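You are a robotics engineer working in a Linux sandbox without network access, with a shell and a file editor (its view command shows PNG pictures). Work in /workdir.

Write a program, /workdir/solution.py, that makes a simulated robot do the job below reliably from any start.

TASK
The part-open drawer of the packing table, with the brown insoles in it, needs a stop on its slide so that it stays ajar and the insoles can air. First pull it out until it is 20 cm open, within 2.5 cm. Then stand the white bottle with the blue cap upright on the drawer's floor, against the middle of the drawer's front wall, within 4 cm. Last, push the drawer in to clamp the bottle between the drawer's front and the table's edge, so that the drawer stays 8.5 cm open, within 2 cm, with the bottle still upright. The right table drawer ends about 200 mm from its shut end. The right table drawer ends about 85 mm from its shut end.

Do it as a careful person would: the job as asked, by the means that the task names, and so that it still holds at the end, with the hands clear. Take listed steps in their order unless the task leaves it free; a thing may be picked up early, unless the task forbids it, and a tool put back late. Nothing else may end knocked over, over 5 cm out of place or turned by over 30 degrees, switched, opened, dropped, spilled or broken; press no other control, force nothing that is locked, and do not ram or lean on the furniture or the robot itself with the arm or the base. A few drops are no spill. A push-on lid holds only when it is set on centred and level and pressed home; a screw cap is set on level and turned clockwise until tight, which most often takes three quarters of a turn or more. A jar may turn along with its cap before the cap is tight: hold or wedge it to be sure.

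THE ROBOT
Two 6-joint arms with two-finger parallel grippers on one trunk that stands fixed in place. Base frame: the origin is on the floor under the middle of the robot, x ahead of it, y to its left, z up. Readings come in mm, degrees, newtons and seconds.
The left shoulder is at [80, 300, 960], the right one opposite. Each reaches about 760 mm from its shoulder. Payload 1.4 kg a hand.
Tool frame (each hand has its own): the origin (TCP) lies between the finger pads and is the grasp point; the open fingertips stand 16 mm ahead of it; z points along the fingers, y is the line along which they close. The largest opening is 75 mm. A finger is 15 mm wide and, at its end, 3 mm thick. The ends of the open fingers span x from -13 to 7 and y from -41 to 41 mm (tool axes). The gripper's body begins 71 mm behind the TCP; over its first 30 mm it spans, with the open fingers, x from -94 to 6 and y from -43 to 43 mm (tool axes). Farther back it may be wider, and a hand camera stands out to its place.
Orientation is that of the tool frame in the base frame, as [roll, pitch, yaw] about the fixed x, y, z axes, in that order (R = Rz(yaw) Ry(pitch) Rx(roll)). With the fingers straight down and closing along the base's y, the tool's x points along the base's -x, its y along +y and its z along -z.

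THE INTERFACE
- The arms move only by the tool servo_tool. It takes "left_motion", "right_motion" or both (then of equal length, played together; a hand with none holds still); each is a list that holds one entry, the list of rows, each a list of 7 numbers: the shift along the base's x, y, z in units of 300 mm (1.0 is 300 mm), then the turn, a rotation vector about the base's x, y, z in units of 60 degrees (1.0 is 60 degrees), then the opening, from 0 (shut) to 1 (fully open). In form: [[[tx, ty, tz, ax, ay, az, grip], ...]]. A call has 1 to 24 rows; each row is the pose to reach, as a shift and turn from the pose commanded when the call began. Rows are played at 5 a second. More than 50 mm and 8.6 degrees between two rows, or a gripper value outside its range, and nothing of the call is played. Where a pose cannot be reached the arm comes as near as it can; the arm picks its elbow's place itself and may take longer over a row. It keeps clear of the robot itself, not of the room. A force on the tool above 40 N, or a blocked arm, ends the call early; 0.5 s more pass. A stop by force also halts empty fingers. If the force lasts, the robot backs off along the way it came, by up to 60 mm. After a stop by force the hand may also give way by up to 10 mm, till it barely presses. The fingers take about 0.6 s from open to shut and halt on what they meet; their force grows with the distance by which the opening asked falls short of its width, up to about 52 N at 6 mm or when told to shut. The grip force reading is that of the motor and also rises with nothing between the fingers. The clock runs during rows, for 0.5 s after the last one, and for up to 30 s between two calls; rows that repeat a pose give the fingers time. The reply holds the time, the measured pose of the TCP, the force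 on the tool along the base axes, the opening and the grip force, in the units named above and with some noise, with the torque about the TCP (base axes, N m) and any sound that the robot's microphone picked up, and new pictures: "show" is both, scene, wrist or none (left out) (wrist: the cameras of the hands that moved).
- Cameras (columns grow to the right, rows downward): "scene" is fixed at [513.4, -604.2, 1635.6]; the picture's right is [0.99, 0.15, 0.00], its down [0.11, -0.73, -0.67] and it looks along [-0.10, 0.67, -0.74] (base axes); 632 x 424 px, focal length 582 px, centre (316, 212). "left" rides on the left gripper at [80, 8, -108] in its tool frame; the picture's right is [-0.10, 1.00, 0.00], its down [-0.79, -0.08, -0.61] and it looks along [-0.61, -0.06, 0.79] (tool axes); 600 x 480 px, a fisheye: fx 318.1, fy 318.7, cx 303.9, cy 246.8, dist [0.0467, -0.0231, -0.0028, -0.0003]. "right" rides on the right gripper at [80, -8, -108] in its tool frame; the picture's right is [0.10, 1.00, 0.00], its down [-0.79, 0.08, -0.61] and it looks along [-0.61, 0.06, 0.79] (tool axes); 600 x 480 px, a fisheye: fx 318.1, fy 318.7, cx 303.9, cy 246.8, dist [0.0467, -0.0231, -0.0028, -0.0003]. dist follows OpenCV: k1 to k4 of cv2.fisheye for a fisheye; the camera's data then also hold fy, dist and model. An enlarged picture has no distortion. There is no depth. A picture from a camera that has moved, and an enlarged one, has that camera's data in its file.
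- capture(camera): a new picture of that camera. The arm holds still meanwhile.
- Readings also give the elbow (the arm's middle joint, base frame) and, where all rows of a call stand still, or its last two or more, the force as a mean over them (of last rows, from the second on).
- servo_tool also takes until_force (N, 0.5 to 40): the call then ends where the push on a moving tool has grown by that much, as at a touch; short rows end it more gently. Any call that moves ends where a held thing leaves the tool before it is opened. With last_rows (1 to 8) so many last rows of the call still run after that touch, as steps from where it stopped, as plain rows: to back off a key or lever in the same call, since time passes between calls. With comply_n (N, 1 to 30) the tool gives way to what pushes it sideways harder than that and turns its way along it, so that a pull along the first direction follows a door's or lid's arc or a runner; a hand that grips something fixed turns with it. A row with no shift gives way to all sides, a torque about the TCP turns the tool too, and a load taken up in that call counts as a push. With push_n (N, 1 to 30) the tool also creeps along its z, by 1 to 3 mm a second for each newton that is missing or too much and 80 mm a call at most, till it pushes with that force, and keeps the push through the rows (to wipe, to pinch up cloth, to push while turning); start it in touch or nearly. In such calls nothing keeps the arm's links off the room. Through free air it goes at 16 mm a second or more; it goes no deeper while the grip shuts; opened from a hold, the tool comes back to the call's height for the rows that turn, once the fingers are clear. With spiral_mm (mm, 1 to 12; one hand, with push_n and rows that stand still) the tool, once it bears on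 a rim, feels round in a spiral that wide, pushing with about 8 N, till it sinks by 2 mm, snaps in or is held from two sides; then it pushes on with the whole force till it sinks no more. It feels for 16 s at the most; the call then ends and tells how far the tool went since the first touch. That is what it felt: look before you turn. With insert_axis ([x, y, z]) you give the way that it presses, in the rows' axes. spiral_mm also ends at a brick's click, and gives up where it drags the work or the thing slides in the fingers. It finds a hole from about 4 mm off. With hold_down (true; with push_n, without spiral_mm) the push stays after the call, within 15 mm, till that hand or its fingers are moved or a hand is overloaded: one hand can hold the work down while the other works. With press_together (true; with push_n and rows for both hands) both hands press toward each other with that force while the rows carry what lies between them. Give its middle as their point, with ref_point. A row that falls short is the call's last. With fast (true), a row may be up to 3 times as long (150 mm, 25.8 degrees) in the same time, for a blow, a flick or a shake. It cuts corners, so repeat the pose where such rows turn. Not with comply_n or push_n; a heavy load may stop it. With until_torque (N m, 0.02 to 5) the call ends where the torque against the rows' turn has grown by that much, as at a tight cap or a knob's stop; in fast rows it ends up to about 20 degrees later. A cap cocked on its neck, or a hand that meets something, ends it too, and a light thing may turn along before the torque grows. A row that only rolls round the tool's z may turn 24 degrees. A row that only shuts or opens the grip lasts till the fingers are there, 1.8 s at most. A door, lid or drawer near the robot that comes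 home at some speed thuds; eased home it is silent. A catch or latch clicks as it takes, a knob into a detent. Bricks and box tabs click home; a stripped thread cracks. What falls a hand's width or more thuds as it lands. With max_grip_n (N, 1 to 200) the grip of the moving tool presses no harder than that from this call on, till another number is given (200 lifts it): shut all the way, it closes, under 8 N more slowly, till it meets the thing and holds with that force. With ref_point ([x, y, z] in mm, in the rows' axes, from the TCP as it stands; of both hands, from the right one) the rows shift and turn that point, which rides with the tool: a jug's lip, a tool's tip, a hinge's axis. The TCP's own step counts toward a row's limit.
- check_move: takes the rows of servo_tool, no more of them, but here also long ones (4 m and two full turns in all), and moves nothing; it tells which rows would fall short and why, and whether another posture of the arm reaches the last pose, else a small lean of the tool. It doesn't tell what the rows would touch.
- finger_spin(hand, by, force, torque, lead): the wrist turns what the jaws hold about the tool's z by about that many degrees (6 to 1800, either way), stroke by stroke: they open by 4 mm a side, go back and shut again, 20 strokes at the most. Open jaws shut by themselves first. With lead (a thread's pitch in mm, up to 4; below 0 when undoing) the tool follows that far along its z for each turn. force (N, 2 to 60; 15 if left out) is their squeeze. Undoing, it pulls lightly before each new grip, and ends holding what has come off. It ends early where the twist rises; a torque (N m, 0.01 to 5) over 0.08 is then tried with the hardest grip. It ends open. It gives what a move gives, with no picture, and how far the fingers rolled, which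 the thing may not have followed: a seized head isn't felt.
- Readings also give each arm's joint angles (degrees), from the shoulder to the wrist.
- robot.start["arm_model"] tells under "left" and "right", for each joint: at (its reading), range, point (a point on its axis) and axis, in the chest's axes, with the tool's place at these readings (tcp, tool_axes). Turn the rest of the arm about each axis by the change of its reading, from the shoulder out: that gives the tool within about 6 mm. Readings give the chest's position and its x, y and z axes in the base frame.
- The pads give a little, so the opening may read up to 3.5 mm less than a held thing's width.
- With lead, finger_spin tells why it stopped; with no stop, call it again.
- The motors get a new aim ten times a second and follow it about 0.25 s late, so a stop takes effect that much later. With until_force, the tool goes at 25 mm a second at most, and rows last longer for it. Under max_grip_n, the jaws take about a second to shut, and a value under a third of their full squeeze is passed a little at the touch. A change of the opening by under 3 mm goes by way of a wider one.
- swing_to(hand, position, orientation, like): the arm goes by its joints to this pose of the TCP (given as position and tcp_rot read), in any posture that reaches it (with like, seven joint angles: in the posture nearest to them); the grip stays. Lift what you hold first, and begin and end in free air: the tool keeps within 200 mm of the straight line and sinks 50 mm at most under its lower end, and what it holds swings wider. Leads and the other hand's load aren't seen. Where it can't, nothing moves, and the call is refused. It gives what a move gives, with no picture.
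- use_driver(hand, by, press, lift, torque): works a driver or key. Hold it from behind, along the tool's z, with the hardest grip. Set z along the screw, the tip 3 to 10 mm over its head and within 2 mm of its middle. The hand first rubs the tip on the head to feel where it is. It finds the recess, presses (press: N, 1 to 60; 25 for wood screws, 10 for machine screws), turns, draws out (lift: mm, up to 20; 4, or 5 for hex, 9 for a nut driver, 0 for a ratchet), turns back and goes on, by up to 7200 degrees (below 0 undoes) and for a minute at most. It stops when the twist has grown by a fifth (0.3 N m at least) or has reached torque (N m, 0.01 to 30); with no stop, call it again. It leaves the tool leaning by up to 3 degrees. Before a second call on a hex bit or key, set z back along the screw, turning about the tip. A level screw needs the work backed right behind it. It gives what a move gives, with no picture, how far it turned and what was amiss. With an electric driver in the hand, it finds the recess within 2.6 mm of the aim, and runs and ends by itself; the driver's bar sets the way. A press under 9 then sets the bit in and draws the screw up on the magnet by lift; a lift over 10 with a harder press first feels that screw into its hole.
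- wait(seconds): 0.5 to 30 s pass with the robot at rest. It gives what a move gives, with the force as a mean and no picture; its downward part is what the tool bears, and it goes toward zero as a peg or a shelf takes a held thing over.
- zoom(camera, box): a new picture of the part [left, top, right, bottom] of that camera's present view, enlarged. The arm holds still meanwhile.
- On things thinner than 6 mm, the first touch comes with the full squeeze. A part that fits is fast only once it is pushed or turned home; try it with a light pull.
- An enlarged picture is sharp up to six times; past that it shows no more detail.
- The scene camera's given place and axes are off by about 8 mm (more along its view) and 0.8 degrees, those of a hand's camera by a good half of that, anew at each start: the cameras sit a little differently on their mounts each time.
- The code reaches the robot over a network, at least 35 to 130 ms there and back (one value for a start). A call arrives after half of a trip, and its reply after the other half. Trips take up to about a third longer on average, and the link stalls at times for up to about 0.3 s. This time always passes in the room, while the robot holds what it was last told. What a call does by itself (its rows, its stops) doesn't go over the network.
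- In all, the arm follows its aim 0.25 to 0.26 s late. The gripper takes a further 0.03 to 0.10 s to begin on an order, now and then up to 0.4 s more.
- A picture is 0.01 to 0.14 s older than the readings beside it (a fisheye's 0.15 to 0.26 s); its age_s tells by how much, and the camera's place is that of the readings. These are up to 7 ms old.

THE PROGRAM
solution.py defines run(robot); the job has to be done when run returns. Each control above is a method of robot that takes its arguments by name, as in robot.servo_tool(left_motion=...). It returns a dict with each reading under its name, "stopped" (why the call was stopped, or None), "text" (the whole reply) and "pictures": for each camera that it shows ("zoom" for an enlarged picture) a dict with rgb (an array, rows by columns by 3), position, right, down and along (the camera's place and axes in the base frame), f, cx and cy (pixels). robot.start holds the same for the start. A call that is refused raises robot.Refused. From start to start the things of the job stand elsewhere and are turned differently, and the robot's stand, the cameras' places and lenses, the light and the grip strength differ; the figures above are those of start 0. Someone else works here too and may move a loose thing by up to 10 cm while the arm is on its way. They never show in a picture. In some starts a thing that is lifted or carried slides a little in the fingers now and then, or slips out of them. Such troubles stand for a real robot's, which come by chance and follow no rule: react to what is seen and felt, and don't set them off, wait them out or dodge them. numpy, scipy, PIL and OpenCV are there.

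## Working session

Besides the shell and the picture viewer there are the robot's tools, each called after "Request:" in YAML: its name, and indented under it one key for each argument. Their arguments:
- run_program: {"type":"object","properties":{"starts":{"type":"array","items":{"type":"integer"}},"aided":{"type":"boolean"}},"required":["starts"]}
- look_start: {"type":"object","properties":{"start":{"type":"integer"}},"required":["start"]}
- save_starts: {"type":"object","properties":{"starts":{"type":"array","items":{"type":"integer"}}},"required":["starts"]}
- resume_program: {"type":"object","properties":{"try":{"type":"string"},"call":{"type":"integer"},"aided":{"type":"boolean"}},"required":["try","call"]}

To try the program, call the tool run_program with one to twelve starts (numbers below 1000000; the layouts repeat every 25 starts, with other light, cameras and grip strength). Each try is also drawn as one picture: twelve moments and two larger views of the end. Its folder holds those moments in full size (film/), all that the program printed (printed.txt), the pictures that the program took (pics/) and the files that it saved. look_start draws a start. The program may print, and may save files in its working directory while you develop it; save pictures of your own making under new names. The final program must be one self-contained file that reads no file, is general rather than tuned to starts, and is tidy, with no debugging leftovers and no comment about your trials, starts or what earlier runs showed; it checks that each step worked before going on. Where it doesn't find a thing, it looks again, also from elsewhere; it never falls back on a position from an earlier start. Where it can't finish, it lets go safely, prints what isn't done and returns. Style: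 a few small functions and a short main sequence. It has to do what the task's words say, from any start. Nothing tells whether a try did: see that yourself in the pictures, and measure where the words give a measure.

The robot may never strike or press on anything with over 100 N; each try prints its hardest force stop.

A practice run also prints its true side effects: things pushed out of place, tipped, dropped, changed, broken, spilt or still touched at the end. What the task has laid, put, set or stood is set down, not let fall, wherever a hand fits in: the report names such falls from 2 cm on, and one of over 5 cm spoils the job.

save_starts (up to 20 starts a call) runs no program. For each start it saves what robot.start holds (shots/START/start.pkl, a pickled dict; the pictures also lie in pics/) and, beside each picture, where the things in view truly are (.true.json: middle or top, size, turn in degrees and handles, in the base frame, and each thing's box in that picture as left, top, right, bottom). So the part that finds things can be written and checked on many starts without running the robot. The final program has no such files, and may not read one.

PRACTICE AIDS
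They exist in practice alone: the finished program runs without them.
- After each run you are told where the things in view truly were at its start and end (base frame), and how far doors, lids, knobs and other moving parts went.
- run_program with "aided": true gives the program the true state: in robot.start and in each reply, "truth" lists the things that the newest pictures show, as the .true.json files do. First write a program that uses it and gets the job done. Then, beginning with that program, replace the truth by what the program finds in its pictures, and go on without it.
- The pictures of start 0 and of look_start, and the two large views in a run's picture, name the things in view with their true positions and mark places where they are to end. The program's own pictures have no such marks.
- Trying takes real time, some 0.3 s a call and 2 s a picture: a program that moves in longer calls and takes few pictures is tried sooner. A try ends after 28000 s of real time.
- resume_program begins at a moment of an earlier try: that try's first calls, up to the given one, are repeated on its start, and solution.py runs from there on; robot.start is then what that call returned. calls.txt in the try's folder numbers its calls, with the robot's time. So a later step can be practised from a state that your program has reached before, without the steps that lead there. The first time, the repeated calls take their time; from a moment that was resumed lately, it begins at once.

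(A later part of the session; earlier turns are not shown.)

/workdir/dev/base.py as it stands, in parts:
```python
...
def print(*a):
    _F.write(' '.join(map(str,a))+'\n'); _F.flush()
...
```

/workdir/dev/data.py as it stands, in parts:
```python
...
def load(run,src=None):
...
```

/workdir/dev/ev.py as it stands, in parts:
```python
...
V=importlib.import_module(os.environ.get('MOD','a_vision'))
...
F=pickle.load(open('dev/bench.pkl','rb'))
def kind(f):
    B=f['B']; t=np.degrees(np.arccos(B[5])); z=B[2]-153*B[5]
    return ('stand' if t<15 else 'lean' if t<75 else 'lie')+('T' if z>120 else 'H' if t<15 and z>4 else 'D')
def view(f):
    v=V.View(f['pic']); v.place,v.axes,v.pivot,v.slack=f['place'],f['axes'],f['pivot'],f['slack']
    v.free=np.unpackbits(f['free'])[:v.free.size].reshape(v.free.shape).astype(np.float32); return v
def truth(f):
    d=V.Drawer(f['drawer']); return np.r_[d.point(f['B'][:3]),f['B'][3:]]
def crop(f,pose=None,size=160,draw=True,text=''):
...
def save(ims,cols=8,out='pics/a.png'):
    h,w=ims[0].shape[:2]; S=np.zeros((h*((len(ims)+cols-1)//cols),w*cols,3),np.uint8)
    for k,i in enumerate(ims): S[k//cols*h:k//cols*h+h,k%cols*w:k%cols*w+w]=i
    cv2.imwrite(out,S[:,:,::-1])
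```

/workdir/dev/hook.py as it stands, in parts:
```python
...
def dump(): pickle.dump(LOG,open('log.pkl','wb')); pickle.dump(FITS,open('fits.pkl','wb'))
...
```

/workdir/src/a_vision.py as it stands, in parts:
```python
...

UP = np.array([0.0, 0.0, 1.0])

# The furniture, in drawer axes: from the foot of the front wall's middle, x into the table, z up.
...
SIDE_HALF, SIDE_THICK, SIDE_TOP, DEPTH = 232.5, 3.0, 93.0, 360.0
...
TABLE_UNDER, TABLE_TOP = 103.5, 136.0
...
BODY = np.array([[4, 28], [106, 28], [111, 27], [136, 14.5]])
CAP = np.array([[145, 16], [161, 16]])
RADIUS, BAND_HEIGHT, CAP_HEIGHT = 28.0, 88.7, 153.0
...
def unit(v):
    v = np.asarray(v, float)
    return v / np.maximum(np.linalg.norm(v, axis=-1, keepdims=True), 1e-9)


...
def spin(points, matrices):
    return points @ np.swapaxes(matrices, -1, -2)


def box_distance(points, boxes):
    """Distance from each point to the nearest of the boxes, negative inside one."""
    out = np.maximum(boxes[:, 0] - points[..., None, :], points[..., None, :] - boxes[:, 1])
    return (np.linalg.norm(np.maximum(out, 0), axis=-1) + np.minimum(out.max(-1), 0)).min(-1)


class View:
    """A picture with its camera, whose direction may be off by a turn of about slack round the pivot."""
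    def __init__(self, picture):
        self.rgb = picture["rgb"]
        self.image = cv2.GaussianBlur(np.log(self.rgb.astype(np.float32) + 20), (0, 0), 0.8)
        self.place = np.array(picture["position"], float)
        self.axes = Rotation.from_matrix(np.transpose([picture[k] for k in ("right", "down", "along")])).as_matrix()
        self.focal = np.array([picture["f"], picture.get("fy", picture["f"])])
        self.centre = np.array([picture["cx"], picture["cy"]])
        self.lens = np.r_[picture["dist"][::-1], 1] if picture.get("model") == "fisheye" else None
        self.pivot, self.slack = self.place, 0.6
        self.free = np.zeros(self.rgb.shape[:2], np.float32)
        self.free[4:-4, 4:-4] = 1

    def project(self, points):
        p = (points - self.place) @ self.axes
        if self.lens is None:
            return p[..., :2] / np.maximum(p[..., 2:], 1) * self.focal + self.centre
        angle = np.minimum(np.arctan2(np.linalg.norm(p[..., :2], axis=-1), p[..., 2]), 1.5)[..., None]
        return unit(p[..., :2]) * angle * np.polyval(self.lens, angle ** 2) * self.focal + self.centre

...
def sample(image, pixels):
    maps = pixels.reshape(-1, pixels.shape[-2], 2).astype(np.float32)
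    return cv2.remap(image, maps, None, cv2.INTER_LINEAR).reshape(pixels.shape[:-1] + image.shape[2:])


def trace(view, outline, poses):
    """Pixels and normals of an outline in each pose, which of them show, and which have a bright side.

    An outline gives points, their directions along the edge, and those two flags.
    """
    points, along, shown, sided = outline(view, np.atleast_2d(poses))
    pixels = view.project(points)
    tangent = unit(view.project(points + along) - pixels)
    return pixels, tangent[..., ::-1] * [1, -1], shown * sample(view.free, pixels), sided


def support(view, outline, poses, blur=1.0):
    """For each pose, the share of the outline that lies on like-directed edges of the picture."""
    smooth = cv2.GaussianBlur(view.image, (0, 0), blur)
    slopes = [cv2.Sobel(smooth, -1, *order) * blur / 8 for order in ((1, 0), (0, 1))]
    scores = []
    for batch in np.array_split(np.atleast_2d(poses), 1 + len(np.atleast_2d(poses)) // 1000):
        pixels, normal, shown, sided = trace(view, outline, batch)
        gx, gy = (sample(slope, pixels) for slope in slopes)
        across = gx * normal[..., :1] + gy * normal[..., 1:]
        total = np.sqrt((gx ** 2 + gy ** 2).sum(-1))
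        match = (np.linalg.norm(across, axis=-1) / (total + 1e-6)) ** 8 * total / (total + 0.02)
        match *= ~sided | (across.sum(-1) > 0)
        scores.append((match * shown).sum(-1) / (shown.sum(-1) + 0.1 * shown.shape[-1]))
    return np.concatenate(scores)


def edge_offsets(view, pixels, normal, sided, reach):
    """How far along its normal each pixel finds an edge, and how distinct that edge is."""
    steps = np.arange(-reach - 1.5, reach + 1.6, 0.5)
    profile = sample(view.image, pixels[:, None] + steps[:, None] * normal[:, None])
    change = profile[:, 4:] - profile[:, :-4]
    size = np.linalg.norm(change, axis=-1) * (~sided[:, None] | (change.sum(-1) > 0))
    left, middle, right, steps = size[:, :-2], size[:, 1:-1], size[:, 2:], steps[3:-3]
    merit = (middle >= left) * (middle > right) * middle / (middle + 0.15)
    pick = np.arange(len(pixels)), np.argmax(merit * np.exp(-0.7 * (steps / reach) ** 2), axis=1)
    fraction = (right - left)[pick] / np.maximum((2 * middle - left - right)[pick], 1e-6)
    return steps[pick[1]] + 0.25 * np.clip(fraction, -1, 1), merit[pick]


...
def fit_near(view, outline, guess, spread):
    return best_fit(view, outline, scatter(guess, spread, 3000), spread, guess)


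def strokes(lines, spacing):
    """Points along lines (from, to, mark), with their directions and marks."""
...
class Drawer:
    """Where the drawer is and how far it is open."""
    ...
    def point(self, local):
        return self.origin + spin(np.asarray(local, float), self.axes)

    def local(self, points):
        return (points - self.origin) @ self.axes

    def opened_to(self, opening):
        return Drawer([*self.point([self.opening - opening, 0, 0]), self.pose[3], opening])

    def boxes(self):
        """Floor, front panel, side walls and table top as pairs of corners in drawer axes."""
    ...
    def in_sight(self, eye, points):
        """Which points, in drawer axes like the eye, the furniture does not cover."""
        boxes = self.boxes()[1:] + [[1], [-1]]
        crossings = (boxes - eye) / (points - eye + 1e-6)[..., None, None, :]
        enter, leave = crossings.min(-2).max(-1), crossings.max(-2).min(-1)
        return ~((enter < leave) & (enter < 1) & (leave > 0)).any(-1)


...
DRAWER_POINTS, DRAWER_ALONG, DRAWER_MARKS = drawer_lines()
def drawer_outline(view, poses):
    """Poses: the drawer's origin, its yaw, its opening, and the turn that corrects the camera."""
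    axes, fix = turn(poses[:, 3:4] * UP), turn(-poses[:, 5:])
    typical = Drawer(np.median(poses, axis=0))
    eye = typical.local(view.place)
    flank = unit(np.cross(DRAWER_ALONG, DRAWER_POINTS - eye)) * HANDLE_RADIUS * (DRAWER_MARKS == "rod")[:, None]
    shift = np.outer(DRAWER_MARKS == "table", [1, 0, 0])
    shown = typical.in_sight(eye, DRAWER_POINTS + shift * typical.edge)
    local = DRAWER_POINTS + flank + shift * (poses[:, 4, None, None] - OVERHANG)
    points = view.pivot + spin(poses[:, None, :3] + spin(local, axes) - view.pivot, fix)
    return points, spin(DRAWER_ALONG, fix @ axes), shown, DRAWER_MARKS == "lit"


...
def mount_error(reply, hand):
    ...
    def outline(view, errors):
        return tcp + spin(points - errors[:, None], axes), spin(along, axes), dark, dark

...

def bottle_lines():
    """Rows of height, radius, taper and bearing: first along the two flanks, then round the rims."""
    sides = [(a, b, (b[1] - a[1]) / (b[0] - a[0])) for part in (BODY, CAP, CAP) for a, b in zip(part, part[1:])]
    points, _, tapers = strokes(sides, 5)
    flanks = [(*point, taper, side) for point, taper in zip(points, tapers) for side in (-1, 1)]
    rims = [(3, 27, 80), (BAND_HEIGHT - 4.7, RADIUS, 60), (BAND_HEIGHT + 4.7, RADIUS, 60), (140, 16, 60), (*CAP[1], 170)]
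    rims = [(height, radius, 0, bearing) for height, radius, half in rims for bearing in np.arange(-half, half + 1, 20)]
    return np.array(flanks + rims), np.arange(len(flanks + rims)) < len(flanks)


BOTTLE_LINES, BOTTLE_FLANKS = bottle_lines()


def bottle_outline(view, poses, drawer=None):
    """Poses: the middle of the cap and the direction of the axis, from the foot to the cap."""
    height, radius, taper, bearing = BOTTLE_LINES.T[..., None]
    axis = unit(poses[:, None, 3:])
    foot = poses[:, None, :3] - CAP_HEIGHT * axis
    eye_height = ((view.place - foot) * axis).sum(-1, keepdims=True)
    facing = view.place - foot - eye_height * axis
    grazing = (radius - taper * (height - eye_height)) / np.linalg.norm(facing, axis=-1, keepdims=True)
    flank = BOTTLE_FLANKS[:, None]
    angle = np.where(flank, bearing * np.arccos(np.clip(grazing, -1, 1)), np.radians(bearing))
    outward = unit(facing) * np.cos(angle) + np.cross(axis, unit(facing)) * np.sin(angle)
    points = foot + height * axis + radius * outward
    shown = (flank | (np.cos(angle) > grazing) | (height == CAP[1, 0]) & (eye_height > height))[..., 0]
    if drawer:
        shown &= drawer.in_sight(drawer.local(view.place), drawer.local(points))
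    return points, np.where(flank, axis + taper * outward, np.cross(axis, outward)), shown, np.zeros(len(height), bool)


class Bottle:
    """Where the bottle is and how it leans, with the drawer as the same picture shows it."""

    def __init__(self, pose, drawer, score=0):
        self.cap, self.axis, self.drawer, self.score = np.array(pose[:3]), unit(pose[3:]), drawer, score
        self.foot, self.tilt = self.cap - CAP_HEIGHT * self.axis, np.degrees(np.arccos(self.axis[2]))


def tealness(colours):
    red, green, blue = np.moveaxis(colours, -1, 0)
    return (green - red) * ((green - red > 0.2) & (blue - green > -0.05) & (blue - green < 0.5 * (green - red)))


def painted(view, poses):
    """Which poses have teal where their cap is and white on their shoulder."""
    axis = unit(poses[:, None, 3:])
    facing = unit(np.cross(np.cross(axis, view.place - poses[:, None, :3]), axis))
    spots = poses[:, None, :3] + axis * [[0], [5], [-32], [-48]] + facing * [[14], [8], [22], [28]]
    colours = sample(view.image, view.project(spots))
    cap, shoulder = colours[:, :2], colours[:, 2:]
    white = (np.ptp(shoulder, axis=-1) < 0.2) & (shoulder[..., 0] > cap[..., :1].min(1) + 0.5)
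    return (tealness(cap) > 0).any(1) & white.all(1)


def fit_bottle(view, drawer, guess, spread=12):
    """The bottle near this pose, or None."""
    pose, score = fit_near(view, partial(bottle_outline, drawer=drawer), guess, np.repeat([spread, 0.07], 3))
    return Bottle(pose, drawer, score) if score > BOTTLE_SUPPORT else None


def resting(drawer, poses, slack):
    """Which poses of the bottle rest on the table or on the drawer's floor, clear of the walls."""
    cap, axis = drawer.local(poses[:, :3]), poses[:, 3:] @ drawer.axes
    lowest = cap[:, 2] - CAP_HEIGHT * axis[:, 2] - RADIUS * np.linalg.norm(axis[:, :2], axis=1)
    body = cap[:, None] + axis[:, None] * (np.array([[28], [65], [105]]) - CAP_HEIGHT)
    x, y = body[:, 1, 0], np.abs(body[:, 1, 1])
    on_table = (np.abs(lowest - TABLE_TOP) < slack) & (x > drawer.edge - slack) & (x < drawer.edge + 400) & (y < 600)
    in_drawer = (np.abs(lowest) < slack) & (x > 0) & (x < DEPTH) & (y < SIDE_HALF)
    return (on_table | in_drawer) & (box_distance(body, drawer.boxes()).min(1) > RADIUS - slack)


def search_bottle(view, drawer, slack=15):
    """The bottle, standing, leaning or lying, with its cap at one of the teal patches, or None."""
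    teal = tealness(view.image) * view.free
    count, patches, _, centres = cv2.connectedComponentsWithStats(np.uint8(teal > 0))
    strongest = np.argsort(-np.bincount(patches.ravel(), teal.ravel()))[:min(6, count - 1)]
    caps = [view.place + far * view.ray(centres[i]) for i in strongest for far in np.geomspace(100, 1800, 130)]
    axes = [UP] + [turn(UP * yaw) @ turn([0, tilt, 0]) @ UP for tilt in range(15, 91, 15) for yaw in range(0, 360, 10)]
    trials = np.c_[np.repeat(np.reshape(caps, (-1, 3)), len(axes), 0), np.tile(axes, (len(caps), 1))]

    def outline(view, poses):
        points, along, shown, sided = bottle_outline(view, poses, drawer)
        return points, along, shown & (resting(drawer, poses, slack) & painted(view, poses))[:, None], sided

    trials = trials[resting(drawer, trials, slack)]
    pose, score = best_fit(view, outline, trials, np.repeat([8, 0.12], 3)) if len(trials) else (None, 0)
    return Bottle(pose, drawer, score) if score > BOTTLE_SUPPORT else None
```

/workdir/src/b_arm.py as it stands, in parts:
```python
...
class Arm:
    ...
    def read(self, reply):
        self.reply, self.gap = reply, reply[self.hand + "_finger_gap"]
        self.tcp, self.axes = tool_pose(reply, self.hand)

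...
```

View /workdir/pics/a.png

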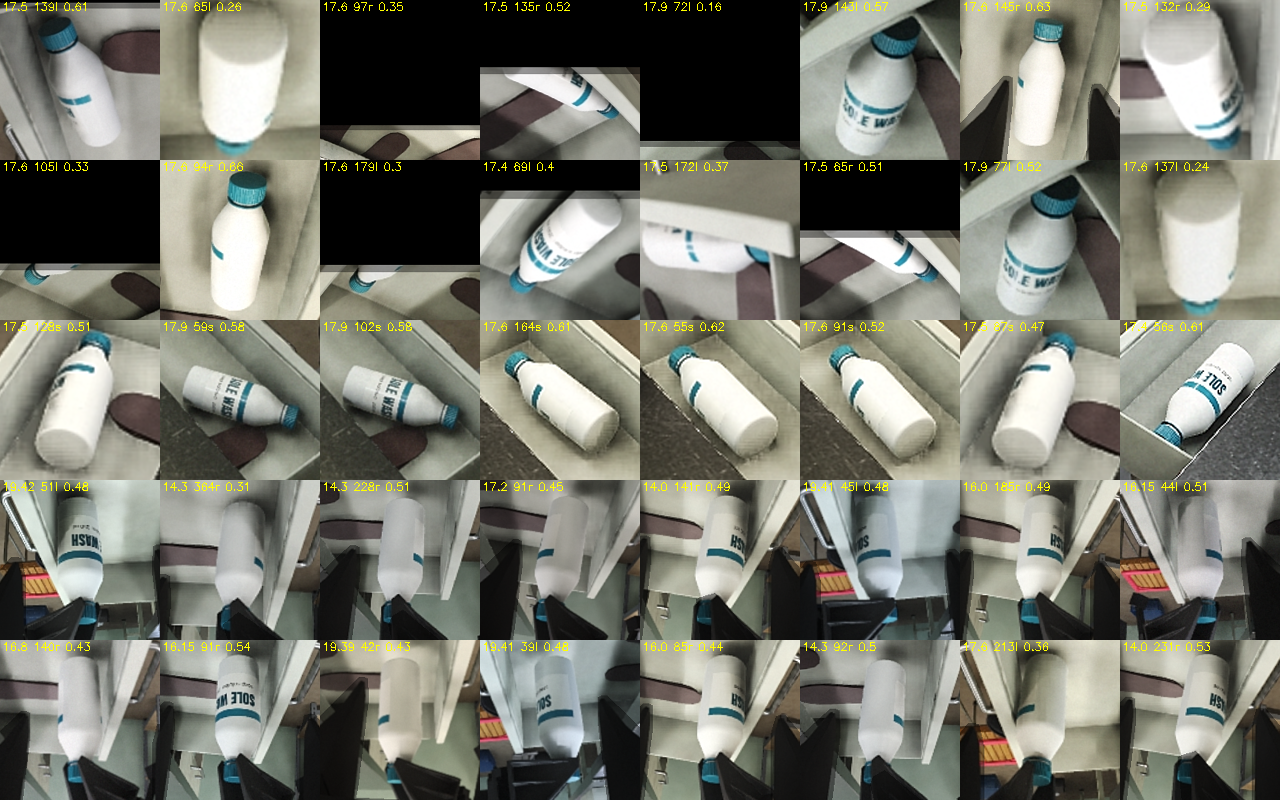

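```bash
cd /workdir; cat >> dev/ev.py <<'EOF'
def visible(f):
    v=view(f); o=lambda v,p:V.bottle_outline(v,p,V.Drawer(f['drawer'])); T=truth(f)
    px,n,sh,_=V.trace(v,o,T); c=v.project(T[None,:3]+[[0,0,0]]); return sh.mean()/.85
def do_search(i):
    f=F[i]; V.BOTTLE_SUPPORT=0.0; t=time.process_time()
    r=V.search_bottle(view(f),V.Drawer(f['drawer'])); T=truth(f)
    if r is None: return i,0,None,False,0
    return i,r.score,np.r_[r.cap,r.axis],bool(np.linalg.norm(r.cap-T[:3])<40 and r.axis@T[3:]>.965),time.process_time()-t
def do_fit(i):
    f=F[i]; V.BOTTLE_SUPPORT=0.0; r=V.fit_bottle(view(f),V.Drawer(f['drawer']),f['guess'],8 if kind(f)[-1] in 'HD' else 12)
    return i,r.score,np.r_[r.cap,r.axis]
def pool(fn,idx):
    import multiprocessing as mp
    with mp.get_context('fork').Pool(2) as p: return p.map(fn,idx,4)
def search_report(step=1):
    idx=[i for i,f in enumerate(F) if f['fn']=='search_bottle' and (kind(f)[0]=='l' or i%step==0)]
    R=pool(do_search,idx); pickle.dump(R,open('dev/R.pkl','wb'))
    from collections import defaultdict
    G=defaultdict(list)
    for r in R: f=F[r[0]]; G[(f['cam']=='scene',kind(f)[:3]+kind(f)[-1],visible(f)>.6)].append(r)
    for k in sorted(G):
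        ok=[r[1] for r in G[k] if r[3]]; bad=sorted((round(float(r[1]),2) for r in G[k] if not r[3]),reverse=True)
        print('scene' if k[0] else 'hand ',k[1],'vis' if k[2] else 'hid',len(G[k]),'ok',len(ok),ok and np.percentile(ok,[0,10,50,100]).round(2).tolist(),'wrong',bad[:8])
    print('time',np.mean([r[4] for r in R]))
    return R
def fit_report(step=2):
    idx=[i for i,f in enumerate(F) if f['fn']=='fit_bottle' and i%step==0]
    R=pool(do_fit,idx); pickle.dump(R,open('dev/RF.pkl','wb'))
    from collections import defaultdict
    G=defaultdict(list)
    for i,s,p in R:
        f=F[i]; T=truth(f); G[(f['cam']=='scene',kind(f))].append([s,*(p[:3]-T[:3]),*((p[:3]-153*p[3:])-(T[:3]-153*T[3:])),*np.degrees(p[3:5]-T[3:5])])
    for k in sorted(G):
        a=np.array(G[k]); print(k,len(a),'score',np.percentile(a[:,0],[0,10,50]).round(2).tolist(),'mean',a[:,1:].mean(0),'sd',a[:,1:].std(0),'max tilt',np.abs(a[:,7:]).max(0))
if __name__=='__main__':
    if 's' in sys.argv[1]: search_report(2)
    if 'f' in sys.argv[1]: fit_report()
EOF
time python dev/ev.py sf
```

```text
hand  leaD hid 2 ok 0 [] wrong [0.32, 0.27]
hand  leaD vis 8 ok 8 [0.58, 0.58, 0.61, 0.72] wrong []
hand  lieD hid 27 ok 7 [0.37, 0.43, 0.51, 0.53] wrong [0.42, 0.41, 0.41, 0.41, 0.37, 0.35, 0.35, 0.35]
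hand  lieD vis 38 ok 23 [0.4, 0.49, 0.59, 0.74] wrong [0.62, 0.61, 0.48, 0.46, 0.44, 0.41, 0.4, 0.3]
hand  staD hid 3 ok 0 [] wrong [0.43, 0.4, 0.39]
hand  staD vis 42 ok 42 [0.43, 0.49, 0.56, 0.71] wrong []
hand  staT hid 1 ok 0 [] wrong [0.43]
hand  staT vis 22 ok 21 [0.55, 0.58, 0.65, 0.73] wrong [0.4]
scene leaD vis 2 ok 2 [0.53, 0.53, 0.53, 0.53] wrong []
scene lieD vis 13 ok 9 [0.51, 0.57, 0.59, 0.62] wrong [0.52, 0.51, 0.47, 0.47]
scene staD vis 15 ok 6 [0.48, 0.49, 0.54, 0.58] wrong [0.55, 0.53, 0.51, 0.49, 0.49, 0.49, 0.45, 0.4]
scene staT vis 14 ok 14 [0.59, 0.68, 0.72, 0.81] wrong []
time 1.4926683653155075
(False, 'leanD') 1 score [0.38, 0.38, 0.38] mean [ 12.7  -2.2  -3.8  17.2 -13.2   3.8  -1.7   4.1] sd [0. 0. 0. 0. 0. 0. 0. 0.] max tilt [1.7 4.1]
(False, 'lieD') 6 score [0.41, 0.52, 0.64] mean [-0.7  0.7  0.6  3.9  0.6  8.3 -1.7  0. ] sd [3.8 4.6 1.7 4.1 4.2 4.7 0.5 0.2] max tilt [2.2 0.3]
(False, 'standD') 65 score [0.21, 0.36, 0.63] mean [ 0.9 -0.1  3.8 -5.4  1.1  5.2  2.4 -0.4] sd [ 3.2  9.8  9.5  8.1 25.1  7.2  3.1  6.3] max tilt [12. 46.]
(False, 'standH') 81 score [0.36, 0.41, 0.48] mean [ 1.9 -2.7  2.6 -2.8 -4.1  2.6  1.8  0.5] sd [ 3.3  7.4  3.2  2.9 13.3  3.3  2.1  2.8] max tilt [6.5 9.3]
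(False, 'standT') 38 score [0.44, 0.57, 0.64] mean [ 1.3 -0.3  7.1 -0.4 -2.1  7.4  0.6  0.7] sd [ 5.1  6.  10.9  5.   8.3 10.9  1.9  2.3] max tilt [5.4 5.4]
(True, 'standD') 6 score [0.42, 0.44, 0.49] mean [ 0.   2.2  2.4 -4.   1.3  2.5  1.5  0.3] sd [1.6 3.6 2.8 4.8 4.7 2.8 1.8 0.9] max tilt [3.6 1.8]
real	4m10.824s
user	7m51.088s
sys	0m17.345s
```

```bash
cd /workdir; python - <<'EOF'
import sys; sys.path[:0]=['dev']
from ev import *
R=pickle.load(open('dev/R.pkl','rb'))
bad=[r for r in R if not r[3] and r[1]>.44]
save([crop(F[r[0]],r[2],text=f"{r[0]} {r[1]:.2f} t{np.degrees(np.arccos(r[2][5])):.0f} {np.linalg.norm(r[2][:3]-truth(F[r[0]])[:3]):.0f}") for r in bad])
# colour steps across the outline of correct fits
RF=pickle.load(open('dev/RF.pkl','rb'))
from collections import defaultdict
G=defaultdict(list)
for i,s,p in [r[:3] for r in R if r[3]]+RF:
    f=F[i]; v=view(f); T=truth(f)
    if p[3:]@T[3:]<.995: continue
    px,n,sh,_=V.trace(v,lambda v,p:V.bottle_outline(v,p,V.Drawer(f['drawer'])),p); px,n,sh=px[0],n[0],sh[0]>.9
    h,r,t,b=V.BOTTLE_LINES.T
    mid=v.project(p[:3]+np.outer(h-153,p[3:])); sg=np.sign(((mid-px)*n).sum(1))[:,None]
    d=V.sample(v.image,(px+3*sg*n)[None])[0]-V.sample(v.image,(px-3*sg*n)[None])[0]
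    for name,m in (('low',h<60),('mid',(h>=60)&(h<106)),('sho',(h>=106)&(h<140)),('cap',h>140)):
        G[(kind(f)[:3]+kind(f)[-1],name)]+=list(d[m&sh&V.BOTTLE_FLANKS])
for k in sorted(G):
    d=np.array(G[k]); L=d.mean(1); m=(d[:,0]+d[:,2])/2-d[:,1]; b=d[:,2]-d[:,0]
    q=lambda x:np.percentile(x,[10,30,50,70,90]).round(2).tolist()
    print(k,len(d),'L',q(L),'mag',q(m*10),'blue',q(b*10))
EOF
```

```text
('leaD', 'cap') 108 L [-0.68, -0.57, -0.48, -0.3, 0.28] mag [-2.94, -2.51, -2.21, -2.04, -1.35] blue [5.39, 6.71, 7.21, 7.95, 9.18]
('leaD', 'low') 188 L [0.09, 0.25, 0.46, 0.74, 1.42] mag [-0.3, -0.03, 0.17, 0.32, 0.58] blue [-0.2, 0.18, 0.4, 0.56, 0.95]
('leaD', 'mid') 162 L [-0.15, 0.1, 0.31, 0.53, 1.41] mag [-0.88, -0.33, 0.03, 0.25, 0.5] blue [0.15, 0.28, 0.43, 1.06, 3.31]
('leaD', 'sho') 144 L [-0.2, -0.02, 0.05, 0.29, 0.55] mag [-0.23, 0.01, 0.1, 0.35, 0.45] blue [-0.11, 0.02, 0.26, 0.36, 0.86]
('lieD', 'cap') 406 L [-0.63, -0.31, -0.13, 0.1, 0.5] mag [-2.86, -2.19, -1.7, -1.22, -0.42] blue [2.46, 5.47, 6.81, 8.03, 10.11]
('lieD', 'low') 795 L [0.08, 0.19, 0.29, 0.45, 0.81] mag [-0.0, 0.14, 0.21, 0.32, 0.45] blue [0.11, 0.35, 0.5, 0.75, 1.25]
('lieD', 'mid') 644 L [-0.07, 0.21, 0.42, 0.62, 0.92] mag [-0.79, -0.03, 0.19, 0.34, 0.49] blue [0.18, 0.55, 0.95, 1.35, 3.74]
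('lieD', 'sho') 583 L [-0.02, 0.33, 0.57, 0.84, 1.15] mag [-0.59, -0.09, 0.13, 0.3, 0.48] blue [-0.11, 0.14, 0.43, 1.0, 1.45]
('staD', 'cap') 1064 L [-1.22, -0.81, -0.45, -0.12, 0.58] mag [-2.84, -2.4, -1.98, -1.57, -1.01] blue [3.66, 5.46, 7.01, 8.11, 9.41]
('staD', 'low') 1078 L [-0.58, -0.13, -0.03, 0.04, 0.28] mag [-0.19, -0.03, 0.03, 0.08, 0.14] blue [-0.25, -0.05, 0.04, 0.21, 0.47]
('staD', 'mid') 1520 L [-0.58, -0.16, 0.04, 0.33, 0.96] mag [-0.92, -0.23, 0.02, 0.13, 0.27] blue [-0.11, 0.1, 0.35, 0.73, 3.67]
('staD', 'sho') 1479 L [0.03, 0.28, 0.71, 1.34, 1.7] mag [-0.18, 0.12, 0.24, 0.34, 0.49] blue [-0.09, 0.12, 0.3, 0.48, 0.84]
('staH', 'cap') 714 L [-0.21, 0.0, 0.04, 0.33, 0.71] mag [-2.5, -2.12, -1.18, -0.04, 0.1] blue [-0.12, 0.04, 5.66, 7.59, 8.31]
('staH', 'low') 1496 L [-0.58, -0.17, -0.08, 0.05, 0.43] mag [-0.41, -0.03, 0.06, 0.13, 0.2] blue [-0.27, -0.06, 0.17, 0.41, 1.01]
('staH', 'mid') 1224 L [-0.42, -0.07, 0.11, 0.31, 0.5] mag [-0.64, 0.01, 0.16, 0.29, 0.48] blue [-0.08, 0.21, 0.55, 0.93, 3.28]
('staH', 'sho') 1081 L [-0.15, 0.12, 0.31, 0.39, 0.62] mag [0.01, 0.16, 0.33, 0.42, 0.53] blue [-0.37, -0.01, 0.29, 0.54, 0.88]
('staT', 'cap') 846 L [-1.17, -0.81, -0.58, -0.36, 0.29] mag [-2.97, -2.25, -1.87, -1.21, -0.54] blue [2.9, 4.91, 6.67, 7.87, 9.47]
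('staT', 'low') 764 L [0.08, 0.69, 0.96, 1.08, 1.18] mag [-0.39, -0.11, -0.01, 0.1, 0.24] blue [-0.69, -0.34, -0.09, 0.32, 1.3]
('staT', 'mid') 1270 L [-0.18, 0.19, 0.46, 0.87, 1.2] mag [-1.28, -0.23, 0.01, 0.19, 0.65] blue [-0.54, -0.13, 0.42, 1.81, 5.97]
('staT', 'sho') 1136 L [0.11, 0.34, 0.52, 0.7, 1.29] mag [-0.1, 0.07, 0.22, 0.62, 0.9] blue [-0.57, -0.28, -0.02, 0.22, 1.4]
```

View /workdir/pics/a.png

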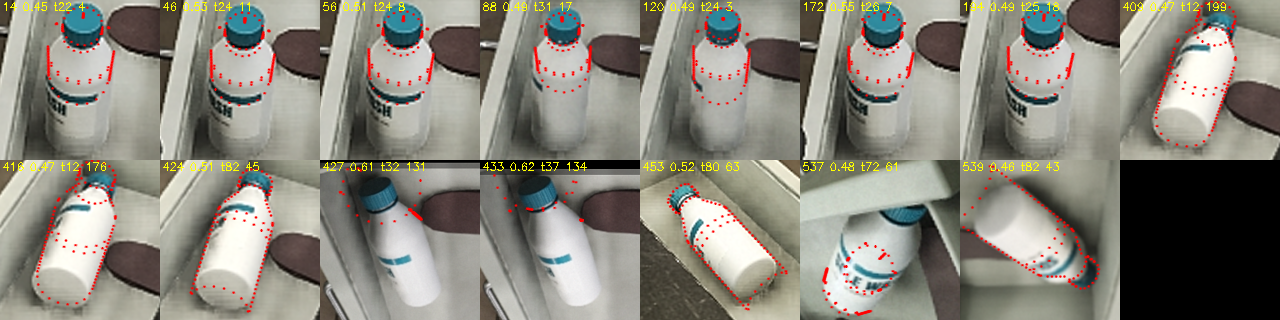

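```bash
cd /workdir; cp src/a_vision.py dev/v2.py; python - <<'EOF'
p='dev/v2.py'; s=open(p).read()
def rep(a,b):
    global s
    assert s.count(a)==1,(s.count(a),a)
    s=s.replace(a,b)
rep('''UP = np.array([0.0, 0.0, 1.0])
''','''import os
P=dict(K=3,C=.02,POL=1,CH=.15); P.update(eval('dict('+os.environ.get('P','')+')'))
UP = np.array([0.0, 0.0, 1.0])
''')
rep('''        self.image = cv2.GaussianBlur(np.log(self.rgb.astype(np.float32) + 20), (0, 0), 0.8)
''','''        self.colour = cv2.GaussianBlur(np.log(self.rgb.astype(np.float32) + 20), (0, 0), 0.8)
        grey = self.colour.mean(-1, keepdims=True)
        self.image = grey + P['K'] * (self.colour - grey)
''')
rep('''    return pixels, tangent[..., ::-1] * [1, -1], shown * sample(view.free, pixels), sided
''','''    broadside = np.linalg.norm(np.cross(along, unit(points - view.place)), axis=-1)
    return pixels, tangent[..., ::-1] * [1, -1], shown * broadside * sample(view.free, pixels), sided
''')
rep('''total / (total + 0.02)
        match *= ~sided | (across.sum(-1) > 0)
        scores.append((match * shown).sum(-1) / (shown.sum(-1) + 0.1 * shown.shape[-1]))
''','''total / (total + P['C'])
        match *= (across * sided).sum(-1) >= 0
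        scores.append(((match - P['CH']) * shown).mean(-1) / np.sqrt(shown.mean(-1) + 1e-6))
''')
rep('''(~sided[:, None] | (change.sum(-1) > 0))''','''((change * sided[:, None]).sum(-1) >= 0)''')
rep('''shown, DRAWER_MARKS == "lit"''','''shown, np.outer(DRAWER_MARKS == "lit", [1, 1, 1])''')
rep('''spin(along, axes), dark, dark''','''spin(along, axes), dark, np.ones((len(dark), 3))''')
a=s.index('def bottle_lines'); b=s.index('class Bottle')
s=s[:a]+'''def bottle_lines():
    """Rows of height, radius, the tapers below and above, and bearing: along the two flanks, then round the rims."""
    sides = [(a, b, (b[1] - a[1]) / (b[0] - a[0])) for part in (BODY, CAP, CAP) for a, b in zip(part, part[1:])]
    points, _, tapers = strokes(sides, 5)
    flanks = [(*point, taper, taper, side) for point, taper in zip(points, tapers) for side in (-1, 1)]
    rims = [(2, 27, 50, 0), (BAND_HEIGHT - 4.7, RADIUS, 0, 0), (BAND_HEIGHT + 4.7, RADIUS, 0, 0), (109, 27.7, 0, -0.5), (140, 16, 0, 0), (*CAP[1], 0, -50)]
    rims = [(*rim, bearing) for rim in rims for bearing in range(-170, 180, 20)]
    return np.array(flanks + rims), np.arange(len(flanks + rims)) < len(flanks)


BOTTLE_LINES, BOTTLE_FLANKS = bottle_lines()
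_h = BOTTLE_LINES[:, :1]
BOTTLE_TINTS = BOTTLE_FLANKS[:, None] * np.where(_h > 140, [-1, 0, 1], np.where(_h > 108, [1, 1, 1], [[0,0,0],[0,0,0],[1,-2,3],[1,1,1]][P['POL']])) * (P['POL'] > 0)


def bottle_outline(view, poses, drawer=None):
    """Poses: the middle of the cap and the direction of the axis, from the foot to the cap."""
    height, radius, below, above, bearing = BOTTLE_LINES.T
    axis = unit(poses[:, None, 3:])
    foot = poses[:, None, :3] - CAP_HEIGHT * axis
    eye_height = ((view.place - foot) * axis).sum(-1)
    facing = view.place - foot - eye_height[..., None] * axis
    lower, upper = ((radius - taper * (height - eye_height)) / np.linalg.norm(facing, axis=-1) for taper in (below, above))
    angle = np.where(BOTTLE_FLANKS, bearing * np.arccos(np.clip(lower, -1, 1)), np.radians(bearing))
    outward = unit(facing) * np.cos(angle)[..., None] + np.cross(axis, unit(facing)) * np.sin(angle)[..., None]
    points = foot + height[:, None] * axis + radius[:, None] * outward
    lower_seen, upper_seen = np.cos(angle) > lower, np.cos(angle) > upper
    rim_seen = np.where(above == -0.5, lower_seen ^ upper_seen, np.where(above == below, np.cos(angle) > lower + 0.3, lower_seen | upper_seen))
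    shown = np.where(BOTTLE_FLANKS, np.abs(lower) < 1, rim_seen)
    if drawer:
        shown &= drawer.in_sight(drawer.local(view.place), drawer.local(points))
    along = np.where(BOTTLE_FLANKS[:, None], bearing[:, None] * unit(axis + below[:, None] * outward), np.cross(axis, outward))
    return points, along, shown, BOTTLE_TINTS


'''+s[b:]
rep('colours = sample(view.image, view.project(spots))','colours = sample(view.colour, view.project(spots))')
rep('teal = tealness(view.image)','teal = tealness(view.colour)')
a=s.index('def resting'); b=s.index('def search_bottle')
s=s[:a]+'''def resting(drawer, poses, slack):
    """How plausibly the bottle rests in each pose: standing, lying or propped up, and clear of the walls."""
    cap, axis = drawer.local(poses[:, :3]), unit(poses[:, 3:]) @ drawer.axes
    lowest = cap[:, 2] - CAP_HEIGHT * axis[:, 2] - RADIUS * np.linalg.norm(axis[:, :2], axis=1)
    body = cap[:, None] + axis[:, None] * (np.array([[28], [65], [105], [130], [150]]) - CAP_HEIGHT)
    room = box_distance(body, drawer.boxes()[1:]) - [RADIUS, RADIUS, RADIUS, 18, 16]
    x, y = body[:, 1, 0], np.abs(body[:, 1, 1])
    on_table = (lowest > TABLE_TOP / 2) & (x > drawer.edge) & (x < drawer.edge + 400) & (y < 600)
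    in_drawer = (x > 0) & (x < DEPTH) & (y < SIDE_HALF)
    unsteady = 1.5 * CAP_HEIGHT * np.minimum(np.linalg.norm(axis[:, :2], axis=1), np.abs(axis[:, 2]))
    propped = 1.5 * np.abs(room[:, 2:].min(1)) + 0.5 * slack
    faults = [lowest - TABLE_TOP * on_table, np.minimum(room.min(1), 0), np.minimum(unsteady, propped) / 1.5]
    return (on_table | in_drawer) * np.exp(-np.square(faults).sum(0) / (2 * slack) ** 2)


'''+s[b:]
rep('''shown & (resting(drawer, poses, slack) & painted(view, poses))[:, None]''','''shown * (resting(drawer, poses, slack) * painted(view, poses))[:, None]''')
rep('''trials[resting(drawer, trials, slack)]''','''trials[resting(drawer, trials, slack) > 0.7]''')
open(p,'w').write(s)
EOF
MOD=v2 python - <<'EOF'
import sys; sys.path[:0]=['dev']
from ev import *
R=pickle.load(open('dev/R.pkl','rb'))
ok=[r for r in R if r[3]][::12]
for r in ok:
    f=F[r[0]]; v=view(f); o=lambda v,p:V.bottle_outline(v,p,V.Drawer(f['drawer']))
    a=V.support(v,o,r[2])[0]; V.BOTTLE_TINTS*=-1; b=V.support(v,o,r[2])[0]; V.BOTTLE_TINTS*=-1
    print(round(a,2),round(b,2),end=' | ')
EOF
```

```text
0.5 0.4 | 0.4 0.24 | 0.36 0.28 | 0.39 0.22 | 0.49 0.34 | 0.39 0.28 | 0.26 0.17 | 0.42 0.28 | 0.35 0.29 | 0.42 0.27 | 0.46 0.35 | 
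```

```bash
cd /workdir; export MOD=v2; for p in "K=3,POL=1" "K=3,POL=2"; do echo "== $p"; P=$p python dev/ev.py s; done
```

```text
== K=3,POL=1
hand  leaD hid 6 ok 4 [0.3, 0.3, 0.32, 0.37] wrong [0.19, 0.15]
hand  leaD vis 4 ok 4 [0.34, 0.35, 0.35, 0.37] wrong []
hand  lieD hid 55 ok 27 [0.09, 0.19, 0.28, 0.45] wrong [0.23, 0.22, 0.22, 0.21, 0.2, 0.19, 0.18, 0.18]
hand  lieD vis 10 ok 10 [0.34, 0.35, 0.39, 0.47] wrong []
hand  staD hid 21 ok 18 [0.28, 0.33, 0.39, 0.42] wrong [0.17, 0.13, 0.07]
hand  staD vis 24 ok 24 [0.26, 0.31, 0.36, 0.4] wrong []
hand  staT hid 15 ok 13 [0.28, 0.3, 0.36, 0.45] wrong [0.21, 0.17]
hand  staT vis 8 ok 8 [0.41, 0.41, 0.43, 0.5] wrong []
scene leaD hid 2 ok 2 [0.33, 0.33, 0.33, 0.33] wrong []
scene lieD hid 1 ok 1 [0.39, 0.39, 0.39, 0.39] wrong []
scene lieD vis 12 ok 12 [0.34, 0.35, 0.38, 0.42] wrong []
scene staD hid 8 ok 8 [0.3, 0.3, 0.32, 0.36] wrong []
scene staD vis 7 ok 7 [0.29, 0.29, 0.3, 0.39] wrong []
scene staT hid 4 ok 4 [0.39, 0.42, 0.5, 0.52] wrong []
scene staT vis 10 ok 10 [0.44, 0.45, 0.46, 0.48] wrong []
time 1.485253107304812
== K=3,POL=2
hand  leaD hid 6 ok 4 [0.3, 0.3, 0.32, 0.37] wrong [0.19, 0.18]
hand  leaD vis 4 ok 4 [0.31, 0.31, 0.33, 0.35] wrong []
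hand  lieD hid 55 ok 33 [0.09, 0.12, 0.24, 0.44] wrong [0.22, 0.21, 0.19, 0.18, 0.18, 0.17, 0.17, 0.13]
hand  lieD vis 10 ok 10 [0.34, 0.35, 0.38, 0.47] wrong []
hand  staD hid 21 ok 18 [0.28, 0.31, 0.34, 0.41] wrong [0.14, 0.1, 0.07]
hand  staD vis 24 ok 24 [0.26, 0.27, 0.3, 0.35] wrong []
hand  staT hid 15 ok 13 [0.25, 0.3, 0.36, 0.45] wrong [0.19, 0.17]
hand  staT vis 8 ok 8 [0.37, 0.37, 0.41, 0.49] wrong []
scene leaD hid 2 ok 2 [0.33, 0.33, 0.33, 0.34] wrong []
scene lieD hid 1 ok 1 [0.39, 0.39, 0.39, 0.39] wrong []
scene lieD vis 12 ok 12 [0.34, 0.34, 0.38, 0.42] wrong []
scene staD hid 8 ok 8 [0.28, 0.28, 0.29, 0.32] wrong []
scene staD vis 7 ok 7 [0.25, 0.27, 0.3, 0.37] wrong []
scene staT hid 4 ok 4 [0.35, 0.39, 0.5, 0.52] wrong []
scene staT vis 10 ok 10 [0.44, 0.44, 0.46, 0.48] wrong []
time 1.4210911023208557
```

```bash
cd /workdir; export MOD=v2; for p in "K=1" "K=3" "K=5" "K=3,C=.01"; do echo "== $p"; P=$p python dev/ev.py f | grep -v lean; done
```

```text
== K=1
(False, 'lieD') 6 score [0.14, 0.25, 0.38] mean [-0.7  0.7  0.4  3.8  0.6  8.1 -1.7  0. ] sd [3.8 4.6 1.6 4.1 4.2 4.5 0.5 0.2] max tilt [2.2 0.3]
(False, 'standD') 65 score [0.09, 0.21, 0.36] mean [ 1.  -0.6  2.7 -5.8  0.5  3.7  2.6 -0.4] sd [ 4.5  6.6  9.1  8.5 18.9  5.6  2.7  5.6] max tilt [10.5 39.8]
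(False, 'standH') 81 score [0.18, 0.21, 0.26] mean [ 1.9 -3.1  2.8 -3.  -5.2  2.9  1.8  0.8] sd [ 3.4  7.9  2.9  3.4 13.8  3.   2.3  3. ] max tilt [ 8.1 10.9]
(False, 'standT') 38 score [0.25, 0.32, 0.38] mean [ 1.1 -0.2  7.  -0.9 -1.8  7.2  0.7  0.6] sd [ 4.9  5.9 10.9  4.5  7.8 10.9  1.9  2.2] max tilt [5.4 5.4]
(True, 'standD') 6 score [0.22, 0.23, 0.24] mean [ 0.1  2.3  2.2 -2.7  1.   2.3  1.   0.5] sd [1.7 3.7 2.9 4.4 5.4 3.  1.6 0.9] max tilt [3.3 2. ]
== K=3
(False, 'lieD') 6 score [0.14, 0.25, 0.39] mean [-0.7  0.7  0.3  3.8  0.6  7.8 -1.7  0. ] sd [3.8 4.6 1.7 4.1 4.2 4.6 0.5 0.2] max tilt [2.2 0.3]
(False, 'standD') 65 score [0.09, 0.23, 0.39] mean [ 0.9 -0.5  2.7 -5.6  0.7  3.8  2.4 -0.5] sd [ 4.1  6.4  8.9  8.6 18.5  5.5  2.7  5.5] max tilt [10.  39.1]
(False, 'standH') 81 score [0.19, 0.22, 0.27] mean [ 2.  -2.7  2.9 -2.9 -3.9  3.   1.8  0.5] sd [ 3.4  8.   2.9  3.  13.9  3.   2.2  3. ] max tilt [ 8.  10.8]
(False, 'standT') 38 score [0.26, 0.33, 0.38] mean [ 1.3 -0.2  7.1 -1.  -1.8  7.3  0.8  0.6] sd [ 4.9  5.9 10.9  4.6  7.8 10.9  2.   2.2] max tilt [5.5 5.4]
(True, 'standD') 6 score [0.24, 0.25, 0.26] mean [ 0.   2.4  2.  -2.8  1.3  2.1  1.1  0.4] sd [1.6 3.7 3.  4.3 5.5 3.  1.6 0.9] max tilt [3.3 2.1]
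== K=5
(False, 'lieD') 6 score [0.15, 0.26, 0.39] mean [-0.8  0.9 -0.2  3.8  0.7  8.  -1.7  0. ] sd [3.7 4.5 1.7 4.2 4.  4.6 0.5 0.2] max tilt [2.1 0.3]
(False, 'standD') 65 score [0.08, 0.24, 0.39] mean [ 0.9 -0.4  2.7 -5.3  1.4  3.8  2.3 -0.7] sd [ 4.2  6.7  8.7  8.8 19.1  5.4  2.8  5.8] max tilt [11.1 38.8]
(False, 'standH') 81 score [0.18, 0.23, 0.28] mean [ 2.1 -2.8  3.  -2.8 -4.6  3.1  1.8  0.7] sd [ 3.4  7.9  3.   2.8 14.6  3.1  2.1  3.2] max tilt [ 7.2 10.8]
(False, 'standT') 38 score [0.26, 0.33, 0.39] mean [ 1.1 -0.1  7.  -1.  -1.8  7.3  0.8  0.6] sd [ 4.8  5.9 10.9  4.6  7.8 10.9  2.   2.2] max tilt [5.4 5.4]
(True, 'standD') 6 score [0.24, 0.24, 0.28] mean [-0.1  2.6  2.1 -1.5  1.7  2.1  0.5  0.3] sd [1.4 4.  3.2 2.3 4.7 3.2 1.2 0.6] max tilt [3. 1.]
== K=3,C=.01
Still running in the background as job /tmp/bash_jobs.1000/bc1765c49d0d (pid 4321).
```

```bash
cd /workdir; kill -- -$(cat /tmp/bash_jobs.1000/bc1765c49d0d/pid) 2>/dev/null; cat > dev/evd.py <<'EOF'
import sys,os,pickle,time,glob; sys.path[:0]=['src','dev']
os.environ['OMP_NUM_THREADS']=os.environ['OPENBLAS_NUM_THREADS']='1'
import numpy as np, cv2; cv2.setNumThreads(1)
import importlib
V=importlib.import_module(os.environ.get('MOD','a_vision'))
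np.set_printoptions(precision=2,suppress=True,linewidth=200)
def thing(r,name): return ([t for t in r.get('truth',[]) if t['name']==name]+[None])[0]
def job(run):
    L=dict(pickle.load(open(f'{run}/log.pkl','rb'))); out=[]; V.DRAWER_SUPPORT=-1
    for k,f in enumerate(f for f in pickle.load(open(f'{run}/fits.pkl','rb')) if f['fn']=='fit_drawer'):
        if k>13: break
        r=L[f['n']]; cam=list(r['pictures'])[0]; d=thing(r,'right table drawer')
        if not d: continue
        T=np.array([d['handles'][0][0]+51,d['handles'][0][1],704,0,d['now']])
        def fit(guess):
            v=V.View(r['pictures'][cam]); v.place,v.axes,v.pivot,v.slack=f['place'],f['axes'],f['pivot'],f['slack']; v.free=np.unpackbits(f['free'])[:v.free.size].reshape(v.free.shape).astype(np.float32)
            return V.fit_near(v,V.drawer_outline,np.r_[guess,0,0,0],np.r_[10,10,8,0.3,6,[v.slack]*3])
        p,s=fit(f['drawer']); q,t=fit(V.Drawer(f['drawer']).opened_to(f['drawer'][4]+70).pose) if k%3==0 else (None,-1)
        out.append([cam=='scene',f['score'],s,t,*(f['pose'][:5]-T),*(p[:5]-T)])
    return out
import multiprocessing as mp
with mp.get_context('fork').Pool(2) as p: A=np.array(sum(p.map(job,sorted(glob.glob('runs/019*')+glob.glob('runs/017*')),1),[]))
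for sc in (0,1):
    a=A[A[:,0]==sc]; print('scene' if sc else 'hand',len(a),'old',np.percentile(a[:,1],[0,5,20,50]),'new',np.percentile(a[:,2],[0,5,20,50]),'neg',np.sort(a[:,3])[::-1][:10])
    print(' old err',a[:,4:9].mean(0),a[:,4:9].std(0),np.abs(a[:,4:9]).max(0)); print(' new err',a[:,9:].mean(0),a[:,9:].std(0),np.abs(a[:,9:]).max(0))
EOF
MOD=v2 python dev/evd.py
```

```text
hand 176 old [0.18 0.37 0.57 0.63] new [0.07 0.15 0.32 0.37] neg [0.33 0.33 0.32 0.31 0.31 0.31 0.18 0.17 0.16 0.16]
 old err [ 0.21 -1.15 -0.63 -0.    0.04] [3.39 4.49 3.35 0.57 1.54] [12.26 14.9  10.48  1.07  6.24]
 new err [ 0.46 -1.08 -0.52 -0.    0.07] [3.11 4.36 3.18 0.57 1.41] [ 8.06 14.88  7.8   1.05  4.04]
scene 54 old [0.56 0.59 0.63 0.66] new [0.32 0.34 0.39 0.42] neg [0.35 0.35 0.33 0.33 0.3  0.29 0.27 0.17 0.16 0.16]
 old err [-0.06  0.78 -2.17  0.    0.53] [6.72 6.5  3.96 0.57 1.16] [16.74 16.75 10.13  1.03  2.48]
 new err [-0.02  0.76 -2.06 -0.    0.52] [6.69 6.47 3.85 0.57 1.2 ] [17.03 16.86 10.2   1.04  2.46]
```

```bash
cd /workdir; MOD=v2 python - <<'EOF'
import sys; sys.path[:0]=['dev']
from ev import *
def neg(i):
    f=F[i]; V.BOTTLE_SUPPORT=-1; d=V.Drawer(f['drawer']); v=view(f); T=truth(f)
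    if kind(f)=='standT':
        a=i*2.4; g=T+np.r_[np.cos(a),np.sin(a),0,0,0,0]*(45+i%50); r=V.fit_bottle(v,d,g)
    else: r=V.fit_bottle(v,d,np.r_[d.point([33,0,153]),V.UP],8)
    p=np.r_[r.cap,r.axis]
    return kind(f)=='standT',round(float(r.score),2),bool(V.painted(v,p[None])[0]),round(np.linalg.norm(r.cap-T[:3]))
idx=[i for i,f in enumerate(F) if kind(f)[0]=='l' and f['fn'][0]=='s' and i%2 or kind(f)=='standT' and f['fn'][0]=='f']
R=pool(neg,idx)
for t in (0,1): print(sorted([r[1:] for r in R if r[0]==t],reverse=True)[:16])
RF=pickle.load(open('dev/RF.pkl','rb'))
from collections import Counter
print(Counter((kind(F[i]),bool(V.painted(view(F[i]),p[None])[0])) for i,s,p in RF))
print([(i,F[i]['run'],F[i]['n'],round(s,2)) for i,s,p in RF if s<.22 and kind(F[i])!='standH'])
EOF
```

```text
[(0.14, False, 195), (0.14, False, 58), (0.13, False, 194), (0.13, False, 193), (0.11, False, 183), (0.11, False, 174), (0.1, False, 70), (0.09, False, 228), (0.09, False, 222), (0.09, False, 212), (0.09, False, 211), (0.08, False, 231), (0.08, False, 224), (0.08, False, 217), (0.08, False, 41), (0.07, False, 220)]
[(0.5, True, 23), (0.44, True, 11), (0.43, True, 17), (0.43, True, 15), (0.42, True, 9), (0.41, True, 15), (0.4, True, 29), (0.4, True, 13), (0.39, True, 10), (0.39, True, 9), (0.38, True, 15), (0.35, True, 8), (0.34, True, 21), (0.33, True, 25), (0.33, True, 20), (0.3, True, 24)]
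Counter({('standD', True): 61, ('standH', True): 52, ('standT', True): 38, ('standH', False): 29, ('standD', False): 10, ('lieD', True): 4, ('lieD', False): 2, ('leanD', True): 1})
[(36, '014_start0', 166, np.float64(0.12)), (100, '014_start3', 119, np.float64(0.08)), (422, '017_start5', 111, np.float64(0.15))]
```

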